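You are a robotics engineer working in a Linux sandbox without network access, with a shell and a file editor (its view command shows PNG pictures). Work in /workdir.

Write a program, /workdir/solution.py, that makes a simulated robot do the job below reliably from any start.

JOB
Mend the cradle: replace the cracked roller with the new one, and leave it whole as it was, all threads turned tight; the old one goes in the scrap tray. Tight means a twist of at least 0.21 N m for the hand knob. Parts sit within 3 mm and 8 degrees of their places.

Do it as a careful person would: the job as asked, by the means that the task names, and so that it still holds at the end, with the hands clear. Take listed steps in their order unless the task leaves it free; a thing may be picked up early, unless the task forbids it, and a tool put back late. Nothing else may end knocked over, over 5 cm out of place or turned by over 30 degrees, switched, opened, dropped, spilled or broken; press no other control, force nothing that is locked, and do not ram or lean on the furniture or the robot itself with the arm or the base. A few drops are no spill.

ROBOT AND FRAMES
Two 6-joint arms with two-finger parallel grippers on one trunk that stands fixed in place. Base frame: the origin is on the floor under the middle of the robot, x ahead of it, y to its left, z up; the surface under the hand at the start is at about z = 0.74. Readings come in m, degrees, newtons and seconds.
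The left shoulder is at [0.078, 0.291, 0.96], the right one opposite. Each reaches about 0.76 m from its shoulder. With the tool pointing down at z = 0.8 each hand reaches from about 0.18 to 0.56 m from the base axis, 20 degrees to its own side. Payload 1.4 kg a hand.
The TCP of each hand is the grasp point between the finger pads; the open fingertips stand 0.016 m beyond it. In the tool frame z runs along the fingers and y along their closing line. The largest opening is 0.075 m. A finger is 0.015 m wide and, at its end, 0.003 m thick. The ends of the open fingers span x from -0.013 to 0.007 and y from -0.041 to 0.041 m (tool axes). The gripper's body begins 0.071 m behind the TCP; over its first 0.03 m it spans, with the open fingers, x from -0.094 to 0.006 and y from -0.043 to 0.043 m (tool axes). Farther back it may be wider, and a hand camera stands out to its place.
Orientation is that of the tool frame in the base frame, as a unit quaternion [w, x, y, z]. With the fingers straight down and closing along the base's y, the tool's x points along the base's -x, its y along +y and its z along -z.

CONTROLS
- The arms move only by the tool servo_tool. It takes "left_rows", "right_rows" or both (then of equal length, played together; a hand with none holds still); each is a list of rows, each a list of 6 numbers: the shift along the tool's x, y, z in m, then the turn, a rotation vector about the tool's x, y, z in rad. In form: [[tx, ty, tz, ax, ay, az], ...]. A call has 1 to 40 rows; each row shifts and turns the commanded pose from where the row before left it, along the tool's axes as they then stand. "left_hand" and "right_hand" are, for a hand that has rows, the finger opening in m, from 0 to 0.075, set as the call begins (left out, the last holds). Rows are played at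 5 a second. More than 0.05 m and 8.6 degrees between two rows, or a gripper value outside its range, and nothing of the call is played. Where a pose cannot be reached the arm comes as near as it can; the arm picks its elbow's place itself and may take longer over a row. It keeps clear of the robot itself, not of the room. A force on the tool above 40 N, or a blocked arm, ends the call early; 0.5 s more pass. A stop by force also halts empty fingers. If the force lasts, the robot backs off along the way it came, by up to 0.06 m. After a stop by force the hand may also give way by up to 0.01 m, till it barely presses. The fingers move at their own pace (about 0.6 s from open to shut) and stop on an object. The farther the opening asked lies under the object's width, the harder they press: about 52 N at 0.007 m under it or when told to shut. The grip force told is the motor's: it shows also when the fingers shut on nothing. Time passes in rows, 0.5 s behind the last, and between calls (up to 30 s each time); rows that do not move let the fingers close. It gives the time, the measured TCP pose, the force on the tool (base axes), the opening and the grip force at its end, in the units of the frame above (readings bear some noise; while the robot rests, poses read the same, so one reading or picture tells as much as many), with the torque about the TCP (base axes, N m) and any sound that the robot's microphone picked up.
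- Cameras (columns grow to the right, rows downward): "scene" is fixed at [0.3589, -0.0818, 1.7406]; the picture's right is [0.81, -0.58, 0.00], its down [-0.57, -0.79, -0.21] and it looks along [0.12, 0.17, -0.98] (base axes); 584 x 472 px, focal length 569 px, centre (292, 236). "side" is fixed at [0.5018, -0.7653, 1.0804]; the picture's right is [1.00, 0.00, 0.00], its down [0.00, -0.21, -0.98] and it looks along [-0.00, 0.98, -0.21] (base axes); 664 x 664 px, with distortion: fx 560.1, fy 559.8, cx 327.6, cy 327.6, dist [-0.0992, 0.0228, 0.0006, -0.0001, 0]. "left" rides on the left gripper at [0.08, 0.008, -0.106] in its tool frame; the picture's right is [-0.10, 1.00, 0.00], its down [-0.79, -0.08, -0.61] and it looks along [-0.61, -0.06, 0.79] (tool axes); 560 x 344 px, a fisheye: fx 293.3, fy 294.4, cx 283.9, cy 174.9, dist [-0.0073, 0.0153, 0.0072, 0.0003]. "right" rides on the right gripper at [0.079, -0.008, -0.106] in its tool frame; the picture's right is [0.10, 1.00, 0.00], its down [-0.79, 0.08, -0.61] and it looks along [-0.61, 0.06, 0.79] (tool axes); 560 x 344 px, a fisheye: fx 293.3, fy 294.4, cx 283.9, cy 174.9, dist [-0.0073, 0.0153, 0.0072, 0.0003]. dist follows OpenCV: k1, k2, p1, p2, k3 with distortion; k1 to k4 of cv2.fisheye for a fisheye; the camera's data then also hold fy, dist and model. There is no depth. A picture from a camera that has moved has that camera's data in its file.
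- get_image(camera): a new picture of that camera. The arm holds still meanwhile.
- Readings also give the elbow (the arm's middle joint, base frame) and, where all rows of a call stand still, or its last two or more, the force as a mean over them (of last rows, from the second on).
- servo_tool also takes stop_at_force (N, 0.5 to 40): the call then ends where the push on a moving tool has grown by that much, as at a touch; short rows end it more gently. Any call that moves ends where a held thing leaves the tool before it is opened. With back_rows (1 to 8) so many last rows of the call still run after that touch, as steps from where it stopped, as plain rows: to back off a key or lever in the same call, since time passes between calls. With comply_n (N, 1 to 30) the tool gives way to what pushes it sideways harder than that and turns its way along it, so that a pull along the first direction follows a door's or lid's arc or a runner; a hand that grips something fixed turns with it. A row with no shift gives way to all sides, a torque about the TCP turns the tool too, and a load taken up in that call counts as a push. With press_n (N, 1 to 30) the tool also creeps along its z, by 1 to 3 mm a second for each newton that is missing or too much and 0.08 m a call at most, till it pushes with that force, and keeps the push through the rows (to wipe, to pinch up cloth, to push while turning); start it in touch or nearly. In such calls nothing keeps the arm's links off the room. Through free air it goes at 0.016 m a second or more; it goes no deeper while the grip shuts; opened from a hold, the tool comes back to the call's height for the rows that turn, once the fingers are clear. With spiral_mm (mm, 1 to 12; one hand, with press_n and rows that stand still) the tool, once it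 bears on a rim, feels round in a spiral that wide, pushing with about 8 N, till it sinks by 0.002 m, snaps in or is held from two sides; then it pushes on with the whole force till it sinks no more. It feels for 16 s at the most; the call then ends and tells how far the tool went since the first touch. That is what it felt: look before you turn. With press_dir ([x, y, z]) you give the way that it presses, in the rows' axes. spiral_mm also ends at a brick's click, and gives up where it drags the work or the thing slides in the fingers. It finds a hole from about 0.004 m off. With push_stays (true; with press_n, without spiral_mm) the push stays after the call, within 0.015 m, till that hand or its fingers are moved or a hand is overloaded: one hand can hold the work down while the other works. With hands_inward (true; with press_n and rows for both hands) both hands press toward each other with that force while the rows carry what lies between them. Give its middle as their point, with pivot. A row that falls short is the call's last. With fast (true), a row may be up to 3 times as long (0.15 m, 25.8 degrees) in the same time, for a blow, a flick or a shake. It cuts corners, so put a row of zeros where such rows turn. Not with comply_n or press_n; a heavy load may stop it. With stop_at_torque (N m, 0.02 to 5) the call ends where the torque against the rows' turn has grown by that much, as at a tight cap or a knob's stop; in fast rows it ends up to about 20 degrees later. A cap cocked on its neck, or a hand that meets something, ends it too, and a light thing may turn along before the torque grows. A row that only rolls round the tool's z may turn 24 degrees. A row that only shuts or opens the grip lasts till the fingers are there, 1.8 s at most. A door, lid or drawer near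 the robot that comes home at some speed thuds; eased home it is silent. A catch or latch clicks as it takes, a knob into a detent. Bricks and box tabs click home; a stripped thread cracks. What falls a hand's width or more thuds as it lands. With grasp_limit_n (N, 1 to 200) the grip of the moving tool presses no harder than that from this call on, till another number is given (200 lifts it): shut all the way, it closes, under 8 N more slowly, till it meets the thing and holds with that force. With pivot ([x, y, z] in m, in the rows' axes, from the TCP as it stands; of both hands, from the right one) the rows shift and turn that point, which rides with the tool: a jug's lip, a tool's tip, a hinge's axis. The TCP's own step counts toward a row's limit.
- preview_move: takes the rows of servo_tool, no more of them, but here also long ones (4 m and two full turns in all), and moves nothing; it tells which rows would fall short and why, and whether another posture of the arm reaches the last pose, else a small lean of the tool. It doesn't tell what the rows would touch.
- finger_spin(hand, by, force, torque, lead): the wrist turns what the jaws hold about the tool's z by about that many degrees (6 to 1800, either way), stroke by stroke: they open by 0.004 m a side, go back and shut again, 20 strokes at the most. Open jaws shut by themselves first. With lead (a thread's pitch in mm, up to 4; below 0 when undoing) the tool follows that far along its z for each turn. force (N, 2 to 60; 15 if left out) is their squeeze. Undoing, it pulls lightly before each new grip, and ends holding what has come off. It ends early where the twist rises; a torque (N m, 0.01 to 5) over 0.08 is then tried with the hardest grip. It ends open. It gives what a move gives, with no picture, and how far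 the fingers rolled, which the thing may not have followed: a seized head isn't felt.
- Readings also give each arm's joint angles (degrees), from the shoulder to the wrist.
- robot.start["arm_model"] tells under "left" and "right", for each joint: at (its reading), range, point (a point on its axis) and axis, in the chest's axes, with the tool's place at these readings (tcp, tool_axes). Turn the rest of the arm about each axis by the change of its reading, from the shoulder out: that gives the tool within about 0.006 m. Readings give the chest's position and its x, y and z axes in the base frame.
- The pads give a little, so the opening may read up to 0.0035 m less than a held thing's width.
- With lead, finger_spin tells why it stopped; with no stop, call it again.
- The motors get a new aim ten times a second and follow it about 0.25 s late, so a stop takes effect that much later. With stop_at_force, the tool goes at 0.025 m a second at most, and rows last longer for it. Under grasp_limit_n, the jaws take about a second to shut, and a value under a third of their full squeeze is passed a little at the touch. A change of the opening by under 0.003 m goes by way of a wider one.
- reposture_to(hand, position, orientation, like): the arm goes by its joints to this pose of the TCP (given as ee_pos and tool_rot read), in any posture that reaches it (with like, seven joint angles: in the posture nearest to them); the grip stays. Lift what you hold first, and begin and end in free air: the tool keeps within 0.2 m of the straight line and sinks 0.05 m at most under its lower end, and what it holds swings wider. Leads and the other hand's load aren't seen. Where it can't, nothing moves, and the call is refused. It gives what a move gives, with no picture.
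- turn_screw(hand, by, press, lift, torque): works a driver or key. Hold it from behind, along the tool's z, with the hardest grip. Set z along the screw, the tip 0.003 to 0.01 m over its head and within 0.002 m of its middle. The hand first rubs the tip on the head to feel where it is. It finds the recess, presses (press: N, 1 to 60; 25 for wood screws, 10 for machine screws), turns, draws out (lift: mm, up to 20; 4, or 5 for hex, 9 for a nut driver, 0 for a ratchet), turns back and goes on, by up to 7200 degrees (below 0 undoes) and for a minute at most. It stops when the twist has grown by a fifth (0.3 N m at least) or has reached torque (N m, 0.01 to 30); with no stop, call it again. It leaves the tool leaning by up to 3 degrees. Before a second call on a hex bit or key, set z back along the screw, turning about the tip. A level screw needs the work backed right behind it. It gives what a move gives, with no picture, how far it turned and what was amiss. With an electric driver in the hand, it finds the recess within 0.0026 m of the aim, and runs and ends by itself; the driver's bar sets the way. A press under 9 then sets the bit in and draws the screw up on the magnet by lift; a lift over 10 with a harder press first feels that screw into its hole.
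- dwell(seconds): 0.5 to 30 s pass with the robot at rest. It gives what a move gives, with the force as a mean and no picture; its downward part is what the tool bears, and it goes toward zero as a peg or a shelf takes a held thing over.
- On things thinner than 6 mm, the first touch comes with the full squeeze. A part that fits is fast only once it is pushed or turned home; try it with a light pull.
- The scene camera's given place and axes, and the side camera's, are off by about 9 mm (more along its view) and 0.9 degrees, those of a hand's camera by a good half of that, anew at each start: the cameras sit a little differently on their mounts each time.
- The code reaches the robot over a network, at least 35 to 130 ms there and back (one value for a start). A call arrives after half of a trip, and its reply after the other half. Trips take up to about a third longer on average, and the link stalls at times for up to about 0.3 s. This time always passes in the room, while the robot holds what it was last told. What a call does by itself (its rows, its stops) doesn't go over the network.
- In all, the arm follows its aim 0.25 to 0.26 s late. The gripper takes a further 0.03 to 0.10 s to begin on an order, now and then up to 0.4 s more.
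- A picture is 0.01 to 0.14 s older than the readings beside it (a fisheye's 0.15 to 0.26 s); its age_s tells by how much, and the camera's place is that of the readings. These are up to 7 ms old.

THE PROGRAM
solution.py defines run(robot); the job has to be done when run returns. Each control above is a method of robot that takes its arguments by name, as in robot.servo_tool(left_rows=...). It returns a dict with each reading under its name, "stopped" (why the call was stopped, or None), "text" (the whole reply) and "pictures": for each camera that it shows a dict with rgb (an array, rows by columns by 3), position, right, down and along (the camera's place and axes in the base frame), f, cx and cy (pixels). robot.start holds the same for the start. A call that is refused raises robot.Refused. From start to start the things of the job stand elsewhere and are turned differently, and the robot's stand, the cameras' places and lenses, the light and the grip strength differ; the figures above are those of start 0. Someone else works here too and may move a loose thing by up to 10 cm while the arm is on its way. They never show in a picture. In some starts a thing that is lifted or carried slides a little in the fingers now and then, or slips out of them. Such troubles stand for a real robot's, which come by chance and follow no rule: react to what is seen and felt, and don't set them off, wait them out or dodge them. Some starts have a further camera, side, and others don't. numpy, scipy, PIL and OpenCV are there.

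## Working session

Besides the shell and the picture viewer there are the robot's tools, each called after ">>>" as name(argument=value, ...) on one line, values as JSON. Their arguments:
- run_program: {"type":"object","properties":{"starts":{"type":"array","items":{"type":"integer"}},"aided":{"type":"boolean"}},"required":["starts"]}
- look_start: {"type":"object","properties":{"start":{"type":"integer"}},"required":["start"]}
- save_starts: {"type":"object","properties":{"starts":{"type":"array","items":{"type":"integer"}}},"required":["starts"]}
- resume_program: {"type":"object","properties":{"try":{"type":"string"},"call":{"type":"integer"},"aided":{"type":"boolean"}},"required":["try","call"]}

Start 0 reads:
time_s: 0.0
left_ee_pos: [0.2968, 0.1619, 0.9705]
left_tool_rot: [0.013, 0.006, 1.0, 0.003]
left_wrist_force: [0.7, -0.1, -1.2]
left_wrist_torque: [-0.02, 0.01, 0.01]
left_gripper_width: 0.0748
left_finger_force: 0.0
left_joint angles: [26.8, 7.9, 0.0, 98.1, 72.9, 91.0, 26.1]
left_elbow: [0.1096, 0.276, 1.2243]
right_ee_pos: [0.3169, -0.1081, 0.9714]
right_tool_rot: [0.007, -0.007, 1.0, 0.001]
right_wrist_force: [0.1, 0.0, -0.8]
right_wrist_torque: [0.02, 0.02, 0.0]
right_gripper_width: 0.0748
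right_finger_force: 0.0
right_joint angles: [32.8, 18.1, 0.0, 85.3, 75.9, 90.4, 32.0]
right_elbow: [0.1441, -0.244, 1.2087]
chest position: [0.0001, -0.0001, 0.9598]
chest axes: [[1.0, 0.0004, 0.0], [-0.0004, 1.0, 0.0], [0.0, 0.0, 1.0]]
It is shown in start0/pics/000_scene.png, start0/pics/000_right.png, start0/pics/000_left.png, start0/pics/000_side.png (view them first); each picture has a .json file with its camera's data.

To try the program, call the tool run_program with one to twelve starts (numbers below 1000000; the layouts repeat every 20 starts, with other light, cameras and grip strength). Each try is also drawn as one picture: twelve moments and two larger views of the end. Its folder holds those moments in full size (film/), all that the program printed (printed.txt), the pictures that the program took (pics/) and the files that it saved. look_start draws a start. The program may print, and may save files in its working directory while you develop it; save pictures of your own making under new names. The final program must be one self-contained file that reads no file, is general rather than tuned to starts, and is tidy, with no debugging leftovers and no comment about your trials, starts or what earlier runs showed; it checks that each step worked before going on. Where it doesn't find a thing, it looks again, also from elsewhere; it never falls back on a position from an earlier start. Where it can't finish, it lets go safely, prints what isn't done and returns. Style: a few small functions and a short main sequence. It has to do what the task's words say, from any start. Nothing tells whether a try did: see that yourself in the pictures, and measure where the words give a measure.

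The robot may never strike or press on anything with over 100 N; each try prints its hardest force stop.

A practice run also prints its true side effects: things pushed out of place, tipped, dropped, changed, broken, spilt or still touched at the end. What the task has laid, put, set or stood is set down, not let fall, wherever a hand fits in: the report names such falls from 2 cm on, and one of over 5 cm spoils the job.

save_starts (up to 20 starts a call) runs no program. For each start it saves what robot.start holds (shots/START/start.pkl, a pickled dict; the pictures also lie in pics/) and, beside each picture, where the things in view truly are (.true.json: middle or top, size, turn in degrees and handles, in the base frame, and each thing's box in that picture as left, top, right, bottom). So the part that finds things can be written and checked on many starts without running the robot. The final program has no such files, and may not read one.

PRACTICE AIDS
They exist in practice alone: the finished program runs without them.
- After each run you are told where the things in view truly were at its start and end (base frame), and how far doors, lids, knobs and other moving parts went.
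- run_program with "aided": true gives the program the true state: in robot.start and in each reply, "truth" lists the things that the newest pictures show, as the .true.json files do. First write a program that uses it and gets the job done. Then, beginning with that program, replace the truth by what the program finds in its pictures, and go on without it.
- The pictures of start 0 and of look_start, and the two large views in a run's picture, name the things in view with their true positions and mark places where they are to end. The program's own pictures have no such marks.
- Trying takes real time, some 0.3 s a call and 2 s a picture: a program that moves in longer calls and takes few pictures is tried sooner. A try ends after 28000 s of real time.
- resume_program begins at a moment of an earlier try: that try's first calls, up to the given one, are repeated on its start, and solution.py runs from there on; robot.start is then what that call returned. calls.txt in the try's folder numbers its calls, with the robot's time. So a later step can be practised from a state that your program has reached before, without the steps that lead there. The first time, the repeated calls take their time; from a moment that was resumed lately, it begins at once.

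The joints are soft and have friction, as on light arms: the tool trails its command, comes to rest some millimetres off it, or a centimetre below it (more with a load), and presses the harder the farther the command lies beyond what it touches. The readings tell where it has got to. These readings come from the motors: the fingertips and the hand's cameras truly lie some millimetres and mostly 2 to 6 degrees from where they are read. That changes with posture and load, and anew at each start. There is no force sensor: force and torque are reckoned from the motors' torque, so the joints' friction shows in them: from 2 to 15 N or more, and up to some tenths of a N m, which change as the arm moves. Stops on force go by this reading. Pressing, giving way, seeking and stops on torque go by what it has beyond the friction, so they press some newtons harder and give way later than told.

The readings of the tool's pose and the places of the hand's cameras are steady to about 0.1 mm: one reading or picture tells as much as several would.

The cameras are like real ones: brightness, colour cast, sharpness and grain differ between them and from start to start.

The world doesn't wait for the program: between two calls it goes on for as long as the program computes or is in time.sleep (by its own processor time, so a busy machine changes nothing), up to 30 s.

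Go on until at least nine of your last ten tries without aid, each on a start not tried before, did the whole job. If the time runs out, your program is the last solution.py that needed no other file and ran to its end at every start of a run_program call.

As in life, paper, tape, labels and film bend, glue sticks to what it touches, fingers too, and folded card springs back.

```bash
cd /workdir; ls -laR . | head -60; cat start0/pics/*.json; nproc; free -g; python3 -c "import cv2, numpy, scipy; print(cv2.__version__, numpy.__version__, scipy.__version__)"
```

```text
.:
total 16
drwxr-xr-x  4 agent agent 4096 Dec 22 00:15 .
drwxr-xr-x 22 root  root  4096 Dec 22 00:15 ..
drwxr-xr-x  2 agent agent 4096 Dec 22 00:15 pics
drwxr-xr-x  3 agent agent 4096 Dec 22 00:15 start0

./pics:
total 8
drwxr-xr-x 2 agent agent 4096 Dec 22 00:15 .
drwxr-xr-x 4 agent agent 4096 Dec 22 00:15 ..

./start0:
total 12
drwxr-xr-x 3 agent agent 4096 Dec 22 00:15 .
drwxr-xr-x 4 agent agent 4096 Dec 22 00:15 ..
drwxr-xr-x 2 agent agent 4096 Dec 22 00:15 pics

./start0/pics:
total 1392
drwxr-xr-x 2 agent agent   4096 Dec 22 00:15 .
drwxr-xr-x 3 agent agent   4096 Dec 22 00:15 ..
-rw-r--r-- 1 agent agent    273 Jan  1  1970 000_left.json
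-rw-r--r-- 1 agent agent 244960 Jan  1  1970 000_left.png
-rw-r--r-- 1 agent agent    274 Jan  1  1970 000_right.json
-rw-r--r-- 1 agent agent 246591 Jan  1  1970 000_right.png
-rw-r--r-- 1 agent agent    199 Jan  1  1970 000_scene.json
-rw-r--r-- 1 agent agent 367153 Jan  1  1970 000_scene.png
-rw-r--r-- 1 agent agent    271 Jan  1  1970 000_side.json
-rw-r--r-- 1 agent agent 534306 Jan  1  1970 000_side.png
{"position": [0.2151, 0.1704, 1.0745], "right": [0.1087, 0.994, 0.0101], "down": [0.7695, -0.0907, 0.6321], "along": [0.6294, -0.061, -0.7747], "f": 293.3, "cx": 283.9, "cy": 174.9, "fy": 294.4, "dist": [-0.0073, 0.0153, 0.0072, 0.0003], "model": "fisheye", "age_s": 0.202}{"position": [0.2368, -0.1164, 1.0779], "right": [-0.1116, 0.9938, 0.0003], "down": [0.7776, 0.0871, 0.6227], "along": [0.6188, 0.0698, -0.7825], "f": 293.3, "cx": 283.9, "cy": 174.9, "fy": 294.4, "dist": [-0.0073, 0.0153, 0.0072, 0.0003], "model": "fisheye", "age_s": 0.25}{"position": [0.3589, -0.0818, 1.7406], "right": [0.8116, -0.5843, 0.0], "down": [-0.5711, -0.7933, -0.2109], "along": [0.1232, 0.1711, -0.9775], "f": 569.0, "cx": 292.0, "cy": 236.0, "age_s": 0.049}{"position": [0.5018, -0.7653, 1.0804], "right": [1.0, 0.0037, 0.0], "down": [0.0008, -0.207, -0.9783], "along": [-0.0036, 0.9783, -0.207], "f": 560.1, "cx": 327.6, "cy": 327.6, "fy": 559.8, "dist": [-0.0992, 0.0228, 0.0006, -0.0001, 0], "model": "radial", "age_s": 0.03}2
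               total        used        free      shared  buff/cache   available
Mem:               3           0           3           0           0           3
Swap:              0           0           0
4.12.0 2.3.5 1.16.1
```

View /workdir/start0/pics/000_scene.png

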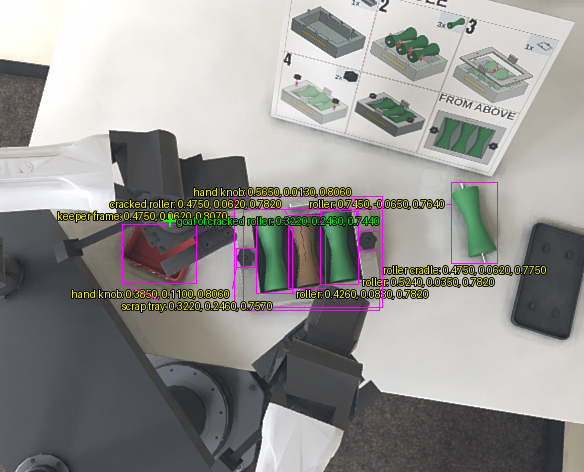

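View /workdir/start0/pics/000_right.png

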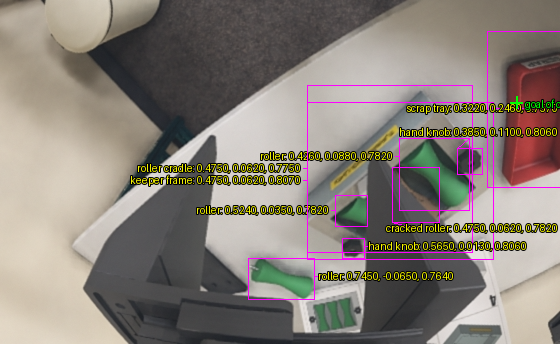

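View /workdir/start0/pics/000_left.png

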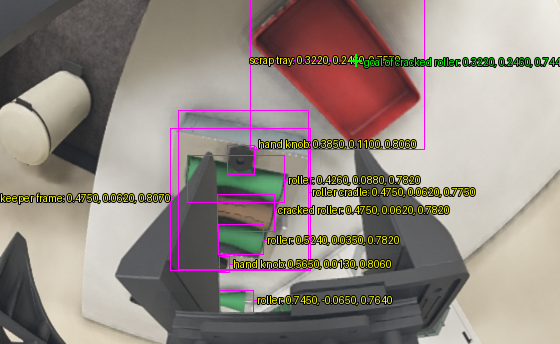

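View /workdir/start0/pics/000_side.png

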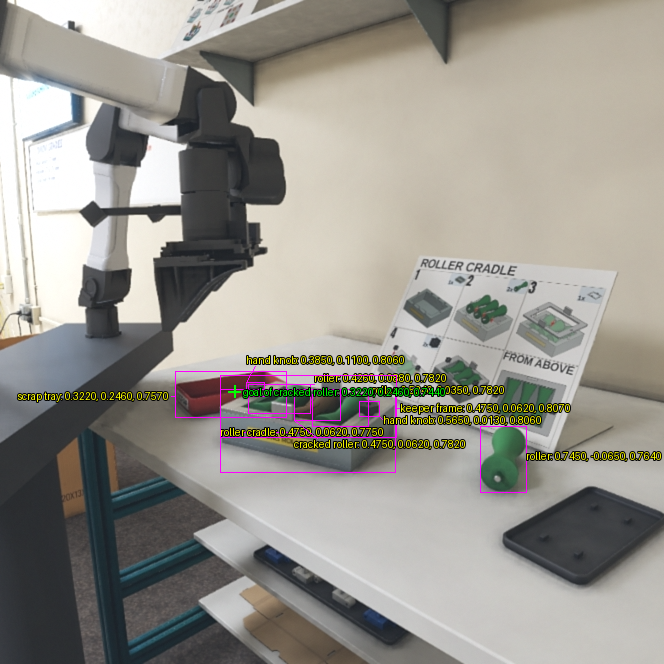

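>>> save_starts(starts=[0,1,2,3,4,5,6,7,8,9,10,11,12,13,14,15,16,17,18,19])

```text
shots/0: start.pkl, pics/000_scene.true.json, pics/000_right.true.json, pics/000_left.true.json, pics/000_side.true.json
shots/1: start.pkl, pics/000_scene.true.json, pics/000_right.true.json, pics/000_left.true.json, pics/000_side.true.json
shots/2: start.pkl, pics/000_scene.true.json, pics/000_right.true.json, pics/000_left.true.json, pics/000_side.true.json
shots/3: start.pkl, pics/000_scene.true.json, pics/000_right.true.json, pics/000_left.true.json, pics/000_side.true.json
shots/4: start.pkl, pics/000_scene.true.json, pics/000_right.true.json, pics/000_left.true.json, pics/000_side.true.json
shots/5: start.pkl, pics/000_scene.true.json, pics/000_right.true.json, pics/000_left.true.json, pics/000_side.true.json
shots/6: start.pkl, pics/000_scene.true.json, pics/000_right.true.json, pics/000_left.true.json, pics/000_side.true.json
shots/7: start.pkl, pics/000_scene.true.json, pics/000_right.true.json, pics/000_left.true.json, pics/000_side.true.json
shots/8: start.pkl, pics/000_scene.true.json, pics/000_right.true.json, pics/000_left.true.json, pics/000_side.true.json
shots/9: start.pkl, pics/000_scene.true.json, pics/000_right.true.json, pics/000_left.true.json, pics/000_side.true.json
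shots/10: start.pkl, pics/000_scene.true.json, pics/000_right.true.json, pics/000_left.true.json, pics/000_side.true.json
shots/11: start.pkl, pics/000_scene.true.json, pics/000_right.true.json, pics/000_left.true.json, pics/000_side.true.json
shots/12: start.pkl, pics/000_scene.true.json, pics/000_right.true.json, pics/000_left.true.json, pics/000_side.true.json
shots/13: start.pkl, pics/000_scene.true.json, pics/000_right.true.json, pics/000_left.true.json, pics/000_side.true.json
shots/14: start.pkl, pics/000_scene.true.json, pics/000_right.true.json, pics/000_left.true.json, pics/000_side.true.json
shots/15: start.pkl, pics/000_scene.true.json, pics/000_right.true.json, pics/000_left.true.json, pics/000_side.true.json
shots/16: start.pkl, pics/000_scene.true.json, pics/000_right.true.json, pics/000_left.true.json, pics/000_side.true.json
shots/17: start.pkl, pics/000_scene.true.json, pics/000_right.true.json, pics/000_left.true.json, pics/000_side.true.json
shots/18: start.pkl, pics/000_scene.true.json, pics/000_right.true.json, pics/000_left.true.json, pics/000_side.true.json
shots/19: start.pkl, pics/000_scene.true.json, pics/000_right.true.json, pics/000_left.true.json, pics/000_side.true.json
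```

```bash
cd /workdir; ls shots/0 shots/0/pics; cat shots/0/pics/000_scene.true.json; echo; python3 -c "
import pickle
s=pickle.load(open('shots/0/start.pkl','rb'))
for k,v in s.items():
    if k=='pictures':
        for c,p in v.items():
            print(c,{a:(b if a!='rgb' else b.shape) for a,b in p.items()})
    else: print(k,repr(v))
"
```

```text
shots/0:
pics
start.pkl

shots/0/pics:
000_left.json
000_left.png
000_left.true.json
000_right.json
000_right.png
000_right.true.json
000_scene.json
000_scene.png
000_scene.true.json
000_side.json
000_side.png
000_side.true.json
{"time_s": 0.0, "things": [{"name": "roller cradle", "centre": [0.475, 0.062, 0.775], "size": [0.224, 0.16, 0.071], "yaw": -28.0, "tilt": 0, "foot_top_z": [0.74, 0.811], "box": [243, 209, 379, 310]}, {"name": "roller", "centre": [0.426, 0.088, 0.782], "size": [0.048, 0.148, 0.048], "yaw": -28.0, "tilt": 0, "foot_top_z": [0.758, 0.806], "box": [256, 220, 292, 293]}, {"name": "roller", "centre": [0.745, -0.065, 0.764], "size": [0.048, 0.148, 0.048], "yaw": -24.0, "tilt": 0, "foot_top_z": [0.74, 0.788], "box": [451, 182, 497, 263]}, {"name": "roller", "centre": [0.524, 0.035, 0.782], "size": [0.048, 0.148, 0.048], "yaw": -28.0, "tilt": 0, "foot_top_z": [0.758, 0.806], "box": [320, 211, 358, 284]}, {"name": "keeper frame", "centre": [0.475, 0.062, 0.807], "size": [0.228, 0.16, 0.03], "yaw": -28.0, "tilt": 0, "foot_top_z": [0.792, 0.822], "box": [234, 196, 382, 307]}, {"name": "hand knob", "centre": [0.385, 0.11, 0.806], "size": [0.032, 0.032, 0.016], "yaw": -28.0, "tilt": 0, "foot_top_z": [0.798, 0.814], "box": [236, 248, 255, 267]}, {"name": "hand knob", "centre": [0.565, 0.013, 0.806], "size": [0.032, 0.032, 0.016], "yaw": -28.0, "tilt": 0, "foot_top_z": [0.798, 0.814], "box": [358, 231, 377, 250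]}, {"name": "cracked roller", "centre": [0.475, 0.062, 0.782], "size": [0.048, 0.148, 0.048], "yaw": -28.0, "tilt": 0, "foot_top_z": [0.758, 0.806], "box": [288, 215, 325, 288]}, {"name": "turn scrap", "top": [0.322, 0.246, 0.744], "size": [0.104, 0.184], "yaw": -60.0}, {"name": "scrap tray", "centre": [0.322, 0.246, 0.757], "size": [0.11, 0.19, 0.035], "yaw": -60.0, "tilt": 0, "foot_top_z": [0.74, 0.775], "box": [122, 224, 196, 283]}]}
stopped None
text 'time_s: 0.0\nleft_ee_pos: [0.2968, 0.1619, 0.9705]\nleft_tool_rot: [0.013, 0.006, 1.0, 0.003]\nleft_wrist_force: [0.7, -0.1, -1.2]\nleft_wrist_torque: [-0.02, 0.01, 0.01]\nleft_gripper_width: 0.0748\nleft_finger_force: 0.0\nleft_joint angles: [26.8, 7.9, 0.0, 98.1, 72.9, 91.0, 26.1]\nleft_elbow: [0.1096, 0.276, 1.2243]\nright_ee_pos: [0.3169, -0.1081, 0.9714]\nright_tool_rot: [0.007, -0.007, 1.0, 0.001]\nright_wrist_force: [0.1, 0.0, -0.8]\nright_wrist_torque: [0.02, 0.02, 0.0]\nright_gripper_width: 0.0748\nright_finger_force: 0.0\nright_joint angles: [32.8, 18.1, 0.0, 85.3, 75.9, 90.4, 32.0]\nright_elbow: [0.1441, -0.244, 1.2087]\nchest position: [0.0001, -0.0001, 0.9598]\nchest axes: [[1.0, 0.0004, 0.0], [-0.0004, 1.0, 0.0], [0.0, 0.0, 1.0]]'
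time_s 0.0
left_ee_pos [0.2968, 0.1619, 0.9705]
left_tool_rot [0.013, 0.006, 1.0, 0.003]
left_wrist_force [0.7, -0.1, -1.2]
left_wrist_torque [-0.02, 0.01, 0.01]
left_gripper_width 0.0748
left_finger_force 0.0
left_joint angles [26.8, 7.9, 0.0, 98.1, 72.9, 91.0, 26.1]
left_elbow [0.1096, 0.276, 1.2243]
right_ee_pos [0.3169, -0.1081, 0.9714]
right_tool_rot [0.007, -0.007, 1.0, 0.001]
right_wrist_force [0.1, 0.0, -0.8]
right_wrist_torque [0.02, 0.02, 0.0]
right_gripper_width 0.0748
right_finger_force 0.0
right_joint angles [32.8, 18.1, 0.0, 85.3, 75.9, 90.4, 32.0]
right_elbow [0.1441, -0.244, 1.2087]
chest position [0.0001, -0.0001, 0.9598]
chest axes [[1.0, 0.0004, 0.0], [-0.0004, 1.0, 0.0], [0.0, 0.0, 1.0]]
scene {'position': array([ 0.3589, -0.0818,  1.7406]), 'right': array([ 0.8116, -0.5843,  0.    ]), 'down': array([-0.5711, -0.7933, -0.2109]), 'along': array([ 0.1232,  0.1711, -0.9775]), 'f': 569.0, 'cx': 292.0, 'cy': 236.0, 'age_s': 0.049, 'rgb': (472, 584, 3)}
right {'position': array([ 0.2368, -0.1164,  1.0779]), 'right': array([-1.116e-01,  9.938e-01,  3.000e-04]), 'down': array([0.7776, 0.0871, 0.6227]), 'along': array([ 0.6188,  0.0698, -0.7825]), 'f': 293.3, 'cx': 283.9, 'cy': 174.9, 'fy': 294.4, 'dist': array([-0.0073,  0.0153,  0.0072,  0.0003]), 'model': 'fisheye', 'age_s': 0.25, 'rgb': (344, 560, 3)}
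left {'position': array([0.2151, 0.1704, 1.0745]), 'right': array([0.1087, 0.994 , 0.0101]), 'down': array([ 0.7695, -0.0907,  0.6321]), 'along': array([ 0.6294, -0.061 , -0.7747]), 'f': 293.3, 'cx': 283.9, 'cy': 174.9, 'fy': 294.4, 'dist': array([-0.0073,  0.0153,  0.0072,  0.0003]), 'model': 'fisheye', 'age_s': 0.202, 'rgb': (344, 560, 3)}
side {'position': array([ 0.5018, -0.7653,  1.0804]), 'right': array([1.    , 0.0037, 0.    ]), 'down': array([ 8.000e-04, -2.070e-01, -9.783e-01]), 'along': array([-0.0036,  0.9783, -0.207 ]), 'f': 560.1, 'cx': 327.6, 'cy': 327.6, 'fy': 559.8, 'dist': array([-0.0992,  0.0228,  0.0006, -0.0001,  0.    ]), 'model': 'radial', 'age_s': 0.03, 'rgb': (664, 664, 3)}
arm_model {'left': {'at': [26.8, 7.87, 0.0, 98.06, 72.87, 91.0, 26.1], 'range': [[-148.0, 173.0], [-88.0, 118.0], [0.0, 0.0], [2.0, 175.0], [-88.0, 88.0], [2.0, 178.0], [-118.0, 118.0]], 'point': [[0.06, 0.3, -0.0409], [0.0778, 0.291, 0.0], [0.0778, 0.291, 0.0], [0.1101, 0.2747, 0.2615], [0.3351, 0.161, 0.252], [0.3717, 0.1425, 0.1788], [0.3374, 0.1606, 0.1427]], 'axis': [[0.0, 0.0, -1.0], [0.4509, 0.8926, 0.0], [0.0, 0.0, 0.0], [0.4509, 0.8926, 0.0], [0.4509, 0.8926, 0.0], [0.8924, -0.4508, 0.021], [-0.0266, -0.006, 0.9996]], 'slides': [False, False, False, False, False, False, False], 'tcp': [0.2969, 0.1619, 0.0106], 'tool_axes': [[-0.9996, 0.0122, -0.0265], [0.012, 0.9999, 0.0064], [0.0266, 0.006, -0.9996]]}, 'right': {'at': [32.81, 18.13, 0.0, 85.31, 75.87, 90.37, 32.03], 'range': [[-148.0, 173.0], [-88.0, 118.0], [0.0, 0.0], [2.0, 175.0], [-88.0, 88.0], [2.0, 178.0], [-118.0, 118.0]], 'point': [[0.06, -0.3, -0.0409], [0.0768, -0.2891, 0.0], [0.0768, -0.2891, 0.0], [0.1458, -0.2446, 0.2509], [0.3578, -0.108, 0.2523], [0.3918, -0.0861, 0.1788], [0.3591, -0.1075, 0.143]], 'axis':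 [[0.0, 0.0, 1.0], [-0.5418, 0.8405, 0.0], [0.0, 0.0, 0.0], [-0.5418, 0.8405, 0.0], [-0.5418, 0.8405, 0.0], [-0.8404, -0.5418, -0.012], [0.0136, 0.0011, -0.9999]], 'slides': [False, False, False, False, False, False, False], 'tcp': [0.3169, -0.1079, 0.0114], 'tool_axes': [[-0.9998, -0.0136, -0.0136], [-0.0136, 0.9999, 0.001], [0.0136, 0.0011, -0.9999]]}}
```

```bash
cd /workdir; python3 -c "
import json,pickle,numpy as np
for i in range(20):
    s=pickle.load(open(f'shots/{i}/start.pkl','rb'))
    print('---',i, list(s['pictures']), s['left_ee_pos'], s['right_ee_pos'], s['chest position'], s['pictures']['scene']['position'], s['pictures']['scene']['rgb'].shape, s['pictures']['scene']['f'])
    seen={}
    for c in s['pictures']:
        t=json.load(open(f'shots/{i}/pics/000_{c}.true.json'))
        for th in t['things']:
            key=(th['name'],tuple(th.get('centre',th.get('top'))))
            seen.setdefault(key,(th,[]))[1].append(c)
    for k,(th,cs) in sorted(seen.items()):
        if k[0]=='turn scrap': continue
        print('  ',k,th['size'],th['yaw'],th.get('tilt'),th.get('foot_top_z'),'' if 'scene' in cs else 'NOT IN SCENE', {a:b for a,b in th.items() if a not in ('name','centre','size','yaw','tilt','foot_top_z','box')} or '')
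"
```

```text
--- 0 ['scene', 'right', 'left', 'side'] [0.2968, 0.1619, 0.9705] [0.3169, -0.1081, 0.9714] [0.0001, -0.0001, 0.9598] [ 0.3589 -0.0818  1.7406] (472, 584, 3) 569.0
   ('cracked roller', (0.475, 0.062, 0.782)) [0.048, 0.148, 0.048] -28.0 0 [0.758, 0.806]  
   ('hand knob', (0.385, 0.11, 0.806)) [0.032, 0.032, 0.016] -28.0 0 [0.798, 0.814]  
   ('hand knob', (0.565, 0.013, 0.806)) [0.032, 0.032, 0.016] -28.0 0 [0.798, 0.814]  
   ('keeper frame', (0.475, 0.062, 0.807)) [0.228, 0.16, 0.03] -28.0 0 [0.792, 0.822]  
   ('roller', (0.426, 0.088, 0.782)) [0.048, 0.148, 0.048] -28.0 0 [0.758, 0.806]  
   ('roller', (0.524, 0.035, 0.782)) [0.048, 0.148, 0.048] -28.0 0 [0.758, 0.806]  
   ('roller', (0.745, -0.065, 0.764)) [0.048, 0.148, 0.048] -24.0 0 [0.74, 0.788]  
   ('roller cradle', (0.475, 0.062, 0.775)) [0.224, 0.16, 0.071] -28.0 0 [0.74, 0.811]  
   ('scrap tray', (0.322, 0.246, 0.757)) [0.11, 0.19, 0.035] -60.0 0 [0.74, 0.775]  
--- 1 ['scene', 'right', 'left', 'side'] [0.3427, 0.1968, 0.97] [0.2674, -0.0702, 1.0032] [-0.0002, 0.0002, 0.9599] [ 0.3122 -0.1647  1.736 ] (472, 584, 3) 510.0
   ('cracked roller', (0.479, 0.114, 0.782)) [0.048, 0.148, 0.048] -22.0 0 [0.758, 0.806]  
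   ('hand knob', (0.384, 0.152, 0.806)) [0.032, 0.032, 0.016] -22.0 0 [0.798, 0.814]  
   ('hand knob', (0.573, 0.076, 0.806)) [0.032, 0.032, 0.016] -22.0 0 [0.798, 0.814]  
   ('keeper frame', (0.479, 0.114, 0.807)) [0.228, 0.16, 0.03] -22.0 0 [0.792, 0.822]  
   ('roller', (0.427, 0.134, 0.782)) [0.048, 0.148, 0.048] -22.0 0 [0.758, 0.806]  
   ('roller', (0.53, 0.093, 0.782)) [0.048, 0.148, 0.048] -22.0 0 [0.758, 0.806]  
   ('roller', (0.586, -0.117, 0.764)) [0.048, 0.148, 0.048] -137.0 0 [0.74, 0.788]  
   ('roller cradle', (0.479, 0.114, 0.775)) [0.224, 0.16, 0.071] -22.0 0 [0.74, 0.811]  
   ('roller leaflet', (0.681, 0.311, 0.873)) [0.42, 0.193, 0.265] -36.0 0 [0.74, 1.005]  
   ('scrap tray', (0.264, 0.291, 0.757)) [0.11, 0.19, 0.035] -84.0 0 [0.74, 0.775]  
--- 2 ['scene', 'right', 'left', 'side'] [0.3018, 0.1372, 0.971] [0.3061, -0.1283, 1.0115] [-0.0, 0.0, 0.96] [0.6878 0.0581 2.1034] (472, 584, 3) 648.4
   ('cracked roller', (0.443, -0.042, 0.782)) [0.048, 0.148, 0.048] -1.0 0 [0.758, 0.806]  
   ('hand knob', (0.341, -0.04, 0.806)) [0.032, 0.032, 0.016] -1.0 0 [0.798, 0.814]  
   ('hand knob', (0.545, -0.044, 0.806)) [0.032, 0.032, 0.016] -1.0 0 [0.798, 0.814]  
   ('keeper frame', (0.443, -0.042, 0.807)) [0.228, 0.16, 0.03] -1.0 0 [0.792, 0.822]  
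   ('roller', (0.387, -0.041, 0.782)) [0.048, 0.148, 0.048] -1.0 0 [0.758, 0.806]  
   ('roller', (0.499, -0.043, 0.782)) [0.048, 0.148, 0.048] -1.0 0 [0.758, 0.806]  
   ('roller', (0.742, -0.207, 0.767)) [0.048, 0.148, 0.048] -145.0 11 [0.735, 0.798]  
   ('roller cradle', (0.443, -0.042, 0.775)) [0.224, 0.16, 0.071] -1.0 0 [0.74, 0.811]  
   ('roller leaflet', (0.674, 0.199, 0.873)) [0.42, 0.193, 0.265] -34.0 0 [0.74, 1.005]  
   ('scrap tray', (0.301, 0.195, 0.757)) [0.11, 0.19, 0.035] -51.0 0 [0.74, 0.775]  
--- 3 ['scene', 'right', 'left', 'side'] [0.2945, 0.1554, 0.9952] [0.3137, -0.1105, 0.9714] [-0.0, 0.0001, 0.96] [ 0.6217 -0.0075  1.8294] (472, 584, 3) 424.5
   ('cracked roller', (0.498, 0.052, 0.782)) [0.048, 0.148, 0.048] -7.0 0 [0.758, 0.806]  
   ('hand knob', (0.396, 0.065, 0.806)) [0.032, 0.032, 0.016] -7.0 0 [0.798, 0.814]  
   ('hand knob', (0.599, 0.039, 0.806)) [0.032, 0.032, 0.016] -7.0 0 [0.798, 0.814]  
   ('keeper frame', (0.498, 0.052, 0.807)) [0.228, 0.16, 0.03] -7.0 0 [0.792, 0.822]  
   ('roller', (0.442, 0.059, 0.782)) [0.048, 0.148, 0.048] -7.0 0 [0.758, 0.806]  
   ('roller', (0.553, 0.045, 0.782)) [0.048, 0.148, 0.048] -7.0 0 [0.758, 0.806]  
   ('roller', (0.755, -0.112, 0.767)) [0.048, 0.148, 0.048] 85.0 9 [0.736, 0.799]  
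   ('roller cradle', (0.498, 0.052, 0.775)) [0.224, 0.16, 0.071] -7.0 0 [0.74, 0.811]  
   ('scrap tray', (0.23, 0.396, 0.757)) [0.11, 0.19, 0.035] -67.0 0 [0.74, 0.775]  
   ('spares tray', (0.677, -0.129, 0.746)) [0.1, 0.19, 0.012] -30.0 0 [0.74, 0.752]  
--- 4 ['scene', 'right', 'left', 'side'] [0.3029, 0.2581, 0.9693] [0.266, -0.0683, 0.9698] [-0.0, -0.0001, 0.96] [ 0.2063 -0.0445  1.7379] (472, 584, 3) 525.4
   ('cracked roller', (0.427, 0.111, 0.782)) [0.048, 0.148, 0.048] -33.0 0 [0.758, 0.806]  
   ('hand knob', (0.341, 0.166, 0.806)) [0.032, 0.032, 0.016] -33.0 0 [0.798, 0.814]  
   ('hand knob', (0.512, 0.055, 0.806)) [0.032, 0.032, 0.016] -33.0 0 [0.798, 0.814]  
   ('keeper frame', (0.427, 0.111, 0.807)) [0.228, 0.16, 0.03] -33.0 0 [0.792, 0.822]  
   ('roller', (0.38, 0.141, 0.782)) [0.048, 0.148, 0.048] -33.0 0 [0.758, 0.806]  
   ('roller', (0.474, 0.08, 0.782)) [0.048, 0.148, 0.048] -33.0 0 [0.758, 0.806]  
   ('roller', (0.629, -0.034, 0.764)) [0.048, 0.148, 0.048] 48.0 0 [0.74, 0.788]  
   ('roller cradle', (0.427, 0.111, 0.775)) [0.224, 0.16, 0.071] -33.0 0 [0.74, 0.811]  
   ('roller leaflet', (0.702, 0.176, 0.873)) [0.42, 0.193, 0.265] -42.0 0 [0.74, 1.005]  
   ('scrap tray', (0.233, 0.237, 0.757)) [0.11, 0.19, 0.035] -28.0 0 [0.74, 0.775]  
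--- 5 ['scene', 'right', 'left', 'side'] [0.3179, 0.2393, 1.0178] [0.2586, -0.0793, 1.0111] [-0.0001, -0.0, 0.9602] [ 0.5845 -0.4459  2.065 ] (472, 584, 3) 607.4
   ('cracked roller', (0.489, 0.133, 0.782)) [0.048, 0.148, 0.048] -72.0 0 [0.758, 0.806]  
   ('hand knob', (0.458, 0.23, 0.806)) [0.032, 0.032, 0.016] -72.0 0 [0.798, 0.814]  
   ('hand knob', (0.521, 0.036, 0.806)) [0.032, 0.032, 0.016] -72.0 0 [0.798, 0.814]  
   ('keeper frame', (0.489, 0.133, 0.807)) [0.228, 0.16, 0.03] -72.0 0 [0.792, 0.822]  
   ('roller', (0.472, 0.186, 0.782)) [0.048, 0.148, 0.048] -72.0 0 [0.758, 0.806]  
   ('roller', (0.507, 0.08, 0.782)) [0.048, 0.148, 0.048] -72.0 0 [0.758, 0.806]  
   ('roller', (0.748, -0.184, 0.767)) [0.048, 0.148, 0.048] 99.0 5 [0.737, 0.796]  
   ('roller cradle', (0.489, 0.133, 0.775)) [0.224, 0.16, 0.071] -72.0 0 [0.74, 0.811]  
   ('roller leaflet', (0.71, 0.303, 0.873)) [0.42, 0.193, 0.265] -37.0 0 [0.74, 1.005]  
   ('scrap tray', (0.283, 0.277, 0.757)) [0.11, 0.19, 0.035] -17.0 0 [0.74, 0.775]  
--- 6 ['scene', 'right', 'left', 'side'] [0.273, -0.0192, 0.9736] [0.2878, -0.3452, 0.9698] [-0.0002, 0.0001, 0.9599] [ 0.0784 -0.0702  1.7246] (472, 584, 3) 469.1
   ('cracked roller', (0.428, -0.221, 0.782)) [0.048, 0.148, 0.048] -72.0 0 [0.758, 0.806]  
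   ('hand knob', (0.396, -0.124, 0.806)) [0.032, 0.032, 0.016] -72.0 0 [0.798, 0.814]  
   ('hand knob', (0.459, -0.318, 0.806)) [0.032, 0.032, 0.016] -72.0 0 [0.798, 0.814]  
   ('keeper frame', (0.428, -0.221, 0.807)) [0.228, 0.16, 0.03] -72.0 0 [0.792, 0.822]  
   ('roller', (0.329, -0.448, 0.764)) [0.048, 0.148, 0.048] 102.0 0 [0.74, 0.788]  
   ('roller', (0.41, -0.168, 0.782)) [0.048, 0.148, 0.048] -72.0 0 [0.758, 0.806]  
   ('roller', (0.445, -0.274, 0.782)) [0.048, 0.148, 0.048] -72.0 0 [0.758, 0.806]  
   ('roller cradle', (0.428, -0.221, 0.775)) [0.224, 0.16, 0.071] -72.0 0 [0.74, 0.811]  
   ('roller leaflet', (0.683, -0.301, 0.873)) [0.42, 0.193, 0.265] -87.0 0 [0.74, 1.005]  
   ('scrap tray', (0.307, 0.029, 0.757)) [0.11, 0.19, 0.035] -112.0 0 [0.74, 0.775]  
   ('spares tray', (0.376, -0.648, 0.746)) [0.1, 0.19, 0.012] -103.0 0 [0.74, 0.752]  
--- 7 ['scene', 'right', 'left', 'side'] [0.2692, -0.021, 0.9745] [0.2493, -0.3527, 0.9692] [0.0001, 0.0001, 0.96] [ 0.2185 -0.4451  1.7994] (472, 584, 3) 465.3
   ('cracked roller', (0.467, -0.368, 0.782)) [0.048, 0.148, 0.048] -81.0 0 [0.758, 0.806]  
   ('hand knob', (0.451, -0.267, 0.806)) [0.032, 0.032, 0.016] -81.0 0 [0.798, 0.814]  
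   ('hand knob', (0.482, -0.468, 0.806)) [0.032, 0.032, 0.016] -81.0 0 [0.798, 0.814]  
   ('keeper frame', (0.467, -0.368, 0.807)) [0.228, 0.16, 0.03] -81.0 0 [0.792, 0.822]  
   ('roller', (0.458, -0.312, 0.782)) [0.048, 0.148, 0.048] -81.0 0 [0.758, 0.806]  
   ('roller', (0.475, -0.423, 0.782)) [0.048, 0.148, 0.048] -81.0 0 [0.758, 0.806]  
   ('roller', (0.5, -0.654, 0.764)) [0.048, 0.148, 0.048] -80.0 0 [0.74, 0.788]  
   ('roller cradle', (0.467, -0.368, 0.775)) [0.224, 0.16, 0.071] -81.0 0 [0.74, 0.811]  
   ('scrap tray', (0.46, 0.079, 0.757)) [0.11, 0.19, 0.035] -108.0 0 [0.74, 0.775]  
   ('spares tray', (0.44, -0.565, 0.746)) [0.1, 0.19, 0.012] -90.0 0 [0.74, 0.752]  
--- 8 ['scene', 'right', 'left', 'side'] [0.3393, 0.2087, 0.9709] [0.2557, -0.0873, 1.0033] [-0.0, 0.0001, 0.9599] [ 0.2398 -0.0227  1.7142] (472, 584, 3) 429.1
   ('cracked roller', (0.479, 0.087, 0.782)) [0.048, 0.148, 0.048] -34.0 0 [0.758, 0.806]  
   ('hand knob', (0.395, 0.144, 0.806)) [0.032, 0.032, 0.016] -34.0 0 [0.798, 0.814]  
   ('hand knob', (0.564, 0.03, 0.806)) [0.032, 0.032, 0.016] -34.0 0 [0.798, 0.814]  
   ('keeper frame', (0.479, 0.087, 0.807)) [0.228, 0.16, 0.03] -34.0 0 [0.792, 0.822]  
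   ('roller', (0.433, 0.118, 0.782)) [0.048, 0.148, 0.048] -34.0 0 [0.758, 0.806]  
   ('roller', (0.526, 0.055, 0.782)) [0.048, 0.148, 0.048] -34.0 0 [0.758, 0.806]  
   ('roller', (0.644, -0.086, 0.764)) [0.048, 0.148, 0.048] 77.0 0 [0.74, 0.788]  
   ('roller cradle', (0.479, 0.087, 0.775)) [0.224, 0.16, 0.071] -34.0 0 [0.74, 0.811]  
   ('roller leaflet', (0.732, 0.175, 0.873)) [0.42, 0.193, 0.265] -50.0 0 [0.74, 1.005]  
   ('scrap tray', (0.26, 0.225, 0.757)) [0.11, 0.19, 0.035] -39.0 0 [0.74, 0.775]  
--- 9 ['scene', 'right', 'left', 'side'] [0.2498, 0.1051, 1.0222] [0.2601, -0.0737, 1.0214] [0.0001, 0.0001, 0.96] [ 0.5712 -0.0143  1.7996] (472, 584, 3) 495.3
   ('cracked roller', (0.504, 0.057, 0.782)) [0.048, 0.148, 0.048] -24.0 0 [0.758, 0.806]  
   ('hand knob', (0.411, 0.098, 0.806)) [0.032, 0.032, 0.016] -24.0 0 [0.798, 0.814]  
   ('hand knob', (0.598, 0.016, 0.806)) [0.032, 0.032, 0.016] -24.0 0 [0.798, 0.814]  
   ('keeper frame', (0.504, 0.057, 0.807)) [0.228, 0.16, 0.03] -24.0 0 [0.792, 0.822]  
   ('roller', (0.453, 0.08, 0.782)) [0.048, 0.148, 0.048] -24.0 0 [0.758, 0.806]  
   ('roller', (0.556, 0.035, 0.782)) [0.048, 0.148, 0.048] -24.0 0 [0.758, 0.806]  
   ('roller', (0.746, -0.235, 0.767)) [0.048, 0.148, 0.048] -168.0 14 [0.734, 0.799]  
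   ('roller cradle', (0.504, 0.057, 0.775)) [0.224, 0.16, 0.071] -24.0 0 [0.74, 0.811]  
   ('scrap tray', (0.269, 0.165, 0.757)) [0.11, 0.19, 0.035] -51.0 0 [0.74, 0.775]  
--- 10 ['scene', 'right', 'left', 'side'] [0.2692, -0.0236, 0.9736] [0.3018, -0.3214, 1.007] [0.0, -0.0, 0.96] [ 0.069  -0.1234  1.783 ] (472, 584, 3) 558.7
   ('cracked roller', (0.287, -0.238, 0.782)) [0.048, 0.148, 0.048] -95.0 0 [0.758, 0.806]  
   ('hand knob', (0.279, -0.339, 0.806)) [0.032, 0.032, 0.016] -95.0 0 [0.798, 0.814]  
   ('hand knob', (0.296, -0.136, 0.806)) [0.032, 0.032, 0.016] -95.0 0 [0.798, 0.814]  
   ('keeper frame', (0.287, -0.238, 0.807)) [0.228, 0.16, 0.03] -95.0 0 [0.792, 0.822]  
   ('roller', (0.283, -0.293, 0.782)) [0.048, 0.148, 0.048] -95.0 0 [0.758, 0.806]  
   ('roller', (0.292, -0.182, 0.782)) [0.048, 0.148, 0.048] -95.0 0 [0.758, 0.806]  
   ('roller', (0.327, -0.528, 0.768)) [0.048, 0.148, 0.048] 0.0 0 [0.744, 0.792]  
   ('roller cradle', (0.287, -0.238, 0.775)) [0.224, 0.16, 0.071] -95.0 0 [0.74, 0.811]  
   ('roller leaflet', (0.645, -0.156, 0.873)) [0.42, 0.193, 0.265] -71.0 0 [0.74, 1.005]  
   ('scrap tray', (0.357, 0.102, 0.757)) [0.11, 0.19, 0.035] -102.0 0 [0.74, 0.775]  
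   ('spares tray', (0.353, -0.564, 0.746)) [0.1, 0.19, 0.012] -84.0 0 [0.74, 0.752]  
--- 11 ['scene', 'right', 'left', 'side'] [0.3112, 0.1331, 0.9918] [0.2998, -0.1475, 0.995] [-0.0, 0.0, 0.96] [ 0.1869 -0.3317  2.0568] (472, 584, 3) 648.4
   ('cracked roller', (0.505, 0.021, 0.782)) [0.048, 0.148, 0.048] -11.0 0 [0.758, 0.806]  
   ('hand knob', (0.405, 0.04, 0.806)) [0.032, 0.032, 0.016] -11.0 0 [0.798, 0.814]  
   ('hand knob', (0.605, 0.002, 0.806)) [0.032, 0.032, 0.016] -11.0 0 [0.798, 0.814]  
   ('keeper frame', (0.505, 0.021, 0.807)) [0.228, 0.16, 0.03] -11.0 0 [0.792, 0.822]  
   ('roller', (0.45, 0.032, 0.782)) [0.048, 0.148, 0.048] -11.0 0 [0.758, 0.806]  
   ('roller', (0.56, 0.011, 0.782)) [0.048, 0.148, 0.048] -11.0 0 [0.758, 0.806]  
   ('roller', (0.6, -0.257, 0.767)) [0.048, 0.148, 0.048] 83.0 3 [0.739, 0.795]  
   ('roller cradle', (0.505, 0.021, 0.775)) [0.224, 0.16, 0.071] -11.0 0 [0.74, 0.811]  
   ('roller leaflet', (0.638, 0.278, 0.873)) [0.42, 0.193, 0.265] -44.0 0 [0.74, 1.005]  
   ('scrap tray', (0.275, 0.192, 0.757)) [0.11, 0.19, 0.035] -23.0 0 [0.74, 0.775]  
--- 12 ['scene', 'right', 'left', 'side'] [0.2899, 0.1667, 1.0236] [0.2477, -0.108, 1.0219] [0.0001, -0.0001, 0.9601] [ 0.35   -0.1893  1.7925] (472, 584, 3) 494.9
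   ('cracked roller', (0.493, 0.039, 0.782)) [0.048, 0.148, 0.048] -9.0 0 [0.758, 0.806]  
   ('hand knob', (0.392, 0.055, 0.806)) [0.032, 0.032, 0.016] -9.0 0 [0.798, 0.814]  
   ('hand knob', (0.594, 0.024, 0.806)) [0.032, 0.032, 0.016] -9.0 0 [0.798, 0.814]  
   ('keeper frame', (0.493, 0.039, 0.807)) [0.228, 0.16, 0.03] -9.0 0 [0.792, 0.822]  
   ('roller', (0.438, 0.048, 0.782)) [0.048, 0.148, 0.048] -9.0 0 [0.758, 0.806]  
   ('roller', (0.549, 0.031, 0.782)) [0.048, 0.148, 0.048] -9.0 0 [0.758, 0.806]  
   ('roller', (0.785, -0.209, 0.767)) [0.048, 0.148, 0.048] -130.0 3 [0.739, 0.795]  
   ('roller cradle', (0.493, 0.039, 0.775)) [0.224, 0.16, 0.071] -9.0 0 [0.74, 0.811]  
   ('scrap tray', (0.258, 0.178, 0.757)) [0.11, 0.19, 0.035] -55.0 0 [0.74, 0.775]  
--- 13 ['scene', 'right', 'left', 'side'] [0.2907, 0.163, 1.0148] [0.2463, -0.1121, 1.0214] [-0.0001, 0.0001, 0.9602] [ 0.4504 -0.3074  1.6914] (472, 584, 3) 516.7
   ('cracked roller', (0.511, 0.034, 0.782)) [0.048, 0.148, 0.048] -38.0 0 [0.758, 0.806]  
   ('hand knob', (0.431, 0.098, 0.806)) [0.032, 0.032, 0.016] -38.0 0 [0.798, 0.814]  
   ('hand knob', (0.591, -0.029, 0.806)) [0.032, 0.032, 0.016] -38.0 0 [0.798, 0.814]  
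   ('keeper frame', (0.511, 0.034, 0.807)) [0.228, 0.16, 0.03] -38.0 0 [0.792, 0.822]  
   ('roller', (0.467, 0.069, 0.782)) [0.048, 0.148, 0.048] -38.0 0 [0.758, 0.806]  
   ('roller', (0.555, 0.0, 0.782)) [0.048, 0.148, 0.048] -38.0 0 [0.758, 0.806]  
   ('roller', (0.657, -0.123, 0.764)) [0.048, 0.148, 0.048] 1.0 0 [0.74, 0.788]  
   ('roller cradle', (0.511, 0.034, 0.775)) [0.224, 0.16, 0.071] -38.0 0 [0.74, 0.811]  
   ('scrap tray', (0.3, 0.205, 0.757)) [0.11, 0.19, 0.035] -31.0 0 [0.74, 0.775]  
--- 14 ['scene', 'right', 'left', 'side'] [0.2727, -0.0251, 0.974] [0.3074, -0.4293, 0.9708] [-0.0, 0.0001, 0.96] [-0.0679 -0.1456  2.0792] (472, 584, 3) 648.4
   ('cracked roller', (0.346, -0.278, 0.782)) [0.048, 0.148, 0.048] -35.0 0 [0.758, 0.806]  
   ('hand knob', (0.263, -0.22, 0.806)) [0.032, 0.032, 0.016] -35.0 0 [0.798, 0.814]  
   ('hand knob', (0.43, -0.337, 0.806)) [0.032, 0.032, 0.016] -35.0 0 [0.798, 0.814]  
   ('keeper frame', (0.346, -0.278, 0.807)) [0.228, 0.16, 0.03] -35.0 0 [0.792, 0.822]  
   ('roller', (0.3, -0.246, 0.782)) [0.048, 0.148, 0.048] -35.0 0 [0.758, 0.806]  
   ('roller', (0.392, -0.311, 0.782)) [0.048, 0.148, 0.048] -35.0 0 [0.758, 0.806]  
   ('roller', (0.492, -0.592, 0.764)) [0.048, 0.148, 0.048] -160.0 0 [0.74, 0.788]  
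   ('roller cradle', (0.346, -0.278, 0.775)) [0.224, 0.16, 0.071] -35.0 0 [0.74, 0.811]  
   ('roller leaflet', (0.67, -0.442, 0.873)) [0.42, 0.193, 0.265] -90.0 0 [0.74, 1.005]  
   ('scrap tray', (0.331, -0.029, 0.757)) [0.11, 0.19, 0.035] -73.0 0 [0.74, 0.775]  
   ('spares tray', (0.341, -0.68, 0.746)) [0.1, 0.19, 0.012] -89.0 0 [0.74, 0.752]  
--- 15 ['scene', 'right', 'left', 'side'] [0.2718, 0.0509, 0.9715] [0.294, -0.1566, 0.9695] [0.0001, -0.0001, 0.96] [ 0.4416 -0.4021  2.0301] (472, 584, 3) 648.4
   ('cracked roller', (0.438, -0.057, 0.782)) [0.048, 0.148, 0.048] -60.0 0 [0.758, 0.806]  
   ('hand knob', (0.388, 0.032, 0.806)) [0.032, 0.032, 0.016] -60.0 0 [0.798, 0.814]  
   ('hand knob', (0.488, -0.145, 0.806)) [0.032, 0.032, 0.016] -60.0 0 [0.798, 0.814]  
   ('keeper frame', (0.438, -0.057, 0.807)) [0.228, 0.16, 0.03] -60.0 0 [0.792, 0.822]  
   ('roller', (0.41, -0.008, 0.782)) [0.048, 0.148, 0.048] -60.0 0 [0.758, 0.806]  
   ('roller', (0.466, -0.105, 0.782)) [0.048, 0.148, 0.048] -60.0 0 [0.758, 0.806]  
   ('roller', (0.56, -0.209, 0.767)) [0.048, 0.148, 0.048] -65.0 1 [0.741, 0.792]  
   ('roller cradle', (0.438, -0.057, 0.775)) [0.224, 0.16, 0.071] -60.0 0 [0.74, 0.811]  
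   ('roller leaflet', (0.642, 0.236, 0.873)) [0.42, 0.193, 0.265] -39.0 0 [0.74, 1.005]  
   ('scrap tray', (0.331, 0.179, 0.757)) [0.11, 0.19, 0.035] -31.0 0 [0.74, 0.775]  
   ('spares tray', (0.636, -0.158, 0.746)) [0.1, 0.19, 0.012] -52.0 0 [0.74, 0.752]  
--- 16 ['scene', 'right', 'left', 'side'] [0.2726, -0.0303, 0.9742] [0.2625, -0.3841, 0.9922] [0.0, 0.0, 0.9599] [ 0.54   -0.3396  1.7781] (472, 584, 3) 589.0
   ('cracked roller', (0.433, -0.389, 0.782)) [0.048, 0.148, 0.048] -145.0 0 [0.758, 0.806]  
   ('hand knob', (0.349, -0.447, 0.806)) [0.032, 0.032, 0.016] -145.0 0 [0.798, 0.814]  
   ('hand knob', (0.517, -0.331, 0.806)) [0.032, 0.032, 0.016] -145.0 0 [0.798, 0.814]  
   ('keeper frame', (0.433, -0.389, 0.807)) [0.228, 0.16, 0.03] -145.0 0 [0.792, 0.822]  
   ('roller', (0.387, -0.421, 0.782)) [0.048, 0.148, 0.048] -145.0 0 [0.758, 0.806]  
   ('roller', (0.479, -0.357, 0.782)) [0.048, 0.148, 0.048] -145.0 0 [0.758, 0.806]  
   ('roller', (0.486, -0.611, 0.764)) [0.048, 0.148, 0.048] -82.0 0 [0.74, 0.788]  
   ('roller cradle', (0.433, -0.389, 0.775)) [0.224, 0.16, 0.071] -145.0 0 [0.74, 0.811]  
   ('scrap tray', (0.43, -0.109, 0.757)) [0.11, 0.19, 0.035] -111.0 0 [0.74, 0.775]  
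--- 17 ['scene', 'right', 'left', 'side'] [0.2707, 0.052, 1.0115] [0.3302, -0.2189, 0.971] [0.0, -0.0001, 0.9601] [ 0.2468 -0.1342  1.7591] (472, 584, 3) 543.3
   ('cracked roller', (0.491, -0.075, 0.782)) [0.048, 0.148, 0.048] -39.0 0 [0.758, 0.806]  
   ('hand knob', (0.412, -0.01, 0.806)) [0.032, 0.032, 0.016] -39.0 0 [0.798, 0.814]  
   ('hand knob', (0.57, -0.14, 0.806)) [0.032, 0.032, 0.016] -39.0 0 [0.798, 0.814]  
   ('keeper frame', (0.491, -0.075, 0.807)) [0.228, 0.16, 0.03] -39.0 0 [0.792, 0.822]  
   ('roller', (0.448, -0.039, 0.782)) [0.048, 0.148, 0.048] -39.0 0 [0.758, 0.806]  
   ('roller', (0.534, -0.111, 0.782)) [0.048, 0.148, 0.048] -39.0 0 [0.758, 0.806]  
   ('roller', (0.611, -0.22, 0.764)) [0.048, 0.148, 0.048] -51.0 1 [0.74, 0.788]  
   ('roller cradle', (0.491, -0.075, 0.775)) [0.224, 0.16, 0.071] -39.0 0 [0.74, 0.811]  
   ('scrap tray', (0.193, 0.196, 0.757)) [0.11, 0.19, 0.035] -74.0 0 [0.74, 0.775]  
   ('spares tray', (0.693, -0.252, 0.746)) [0.1, 0.19, 0.012] -57.0 0 [0.74, 0.752]  
--- 18 ['scene', 'right', 'left', 'side'] [0.3014, 0.1368, 0.971] [0.3126, -0.1103, 0.9717] [0.0002, -0.0001, 0.9599] [ 0.3877 -0.2547  1.6957] (472, 584, 3) 489.6
   ('cracked roller', (0.504, 0.064, 0.782)) [0.048, 0.148, 0.048] -98.0 0 [0.758, 0.806]  
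   ('hand knob', (0.489, -0.037, 0.806)) [0.032, 0.032, 0.016] -98.0 0 [0.798, 0.814]  
   ('hand knob', (0.518, 0.165, 0.806)) [0.032, 0.032, 0.016] -98.0 0 [0.798, 0.814]  
   ('keeper frame', (0.504, 0.064, 0.807)) [0.228, 0.16, 0.03] -98.0 0 [0.792, 0.822]  
   ('roller', (0.495, 0.008, 0.782)) [0.048, 0.148, 0.048] -98.0 0 [0.758, 0.806]  
   ('roller', (0.512, 0.119, 0.782)) [0.048, 0.148, 0.048] -98.0 0 [0.758, 0.806]  
   ('roller', (0.616, -0.163, 0.764)) [0.048, 0.148, 0.048] 60.0 0 [0.74, 0.788]  
   ('roller cradle', (0.504, 0.064, 0.775)) [0.224, 0.16, 0.071] -98.0 0 [0.74, 0.811]  
   ('scrap tray', (0.322, 0.226, 0.757)) [0.11, 0.19, 0.035] -20.0 0 [0.74, 0.775]  
--- 19 ['scene', 'right', 'left', 'side'] [0.2709, -0.0279, 0.9744] [0.2652, -0.2966, 0.9691] [0.0001, -0.0, 0.9601] [0.4527 0.0651 2.117 ] (472, 584, 3) 648.4
   ('cracked roller', (0.361, -0.275, 0.782)) [0.048, 0.148, 0.048] -31.0 0 [0.758, 0.806]  
   ('hand knob', (0.274, -0.222, 0.806)) [0.032, 0.032, 0.016] -31.0 0 [0.798, 0.814]  
   ('hand knob', (0.448, -0.328, 0.806)) [0.032, 0.032, 0.016] -31.0 0 [0.798, 0.814]  
   ('keeper frame', (0.361, -0.275, 0.807)) [0.228, 0.16, 0.03] -31.0 0 [0.792, 0.822]  
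   ('roller', (0.314, -0.246, 0.782)) [0.048, 0.148, 0.048] -31.0 0 [0.758, 0.806]  
   ('roller', (0.409, -0.304, 0.782)) [0.048, 0.148, 0.048] -31.0 0 [0.758, 0.806]  
   ('roller', (0.439, -0.707, 0.767)) [0.048, 0.148, 0.048] -151.0 7 [0.738, 0.795]  
   ('roller cradle', (0.361, -0.275, 0.775)) [0.224, 0.16, 0.071] -31.0 0 [0.74, 0.811]  
   ('roller leaflet', (0.665, -0.451, 0.873)) [0.42, 0.193, 0.265] -99.0 0 [0.74, 1.005]  
   ('scrap tray', (0.35, 0.007, 0.757)) [0.11, 0.19, 0.035] -78.0 0 [0.74, 0.775]  
   ('spares tray', (0.356, -0.674, 0.746)) [0.1, 0.19, 0.012] -82.0 0 [0.74, 0.752]  
```

```bash
cd /workdir; mkdir -p v; python3 -c "
import pickle,numpy as np,cv2
for part in range(4):
    ims=[]
    for i in range(part*6,min(20,part*6+6)):
        s=pickle.load(open(f'shots/{i}/start.pkl','rb'))
        im=s['pictures']['scene']['rgb'][...,::-1].copy()
        c=np.zeros((520,660,3),np.uint8); h,w=im.shape[:2]; c[:min(h,520),:min(w,660)]=im[:520,:660]
        cv2.putText(c,str(i),(5,25),0,1,(0,0,255),2); ims.append(c)
    while len(ims)<6: ims.append(ims[0]*0)
    cv2.imwrite(f'v/scenes{part}.png',np.vstack([np.hstack(ims[:3]),np.hstack(ims[3:])]))
s=pickle.load(open('shots/0/start.pkl','rb'))
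im=s['pictures']['scene']['rgb'][...,::-1]
cv2.imwrite('v/card.png',cv2.resize(im[0:330,220:584],None,fx=4,fy=4,interpolation=cv2.INTER_CUBIC))
im=s['pictures']['side']['rgb'][...,::-1]
cv2.imwrite('v/card2.png',cv2.resize(im[240:600,160:664],None,fx=3.5,fy=3.5,interpolation=cv2.INTER_CUBIC))
"
```

```text
(no output)
```

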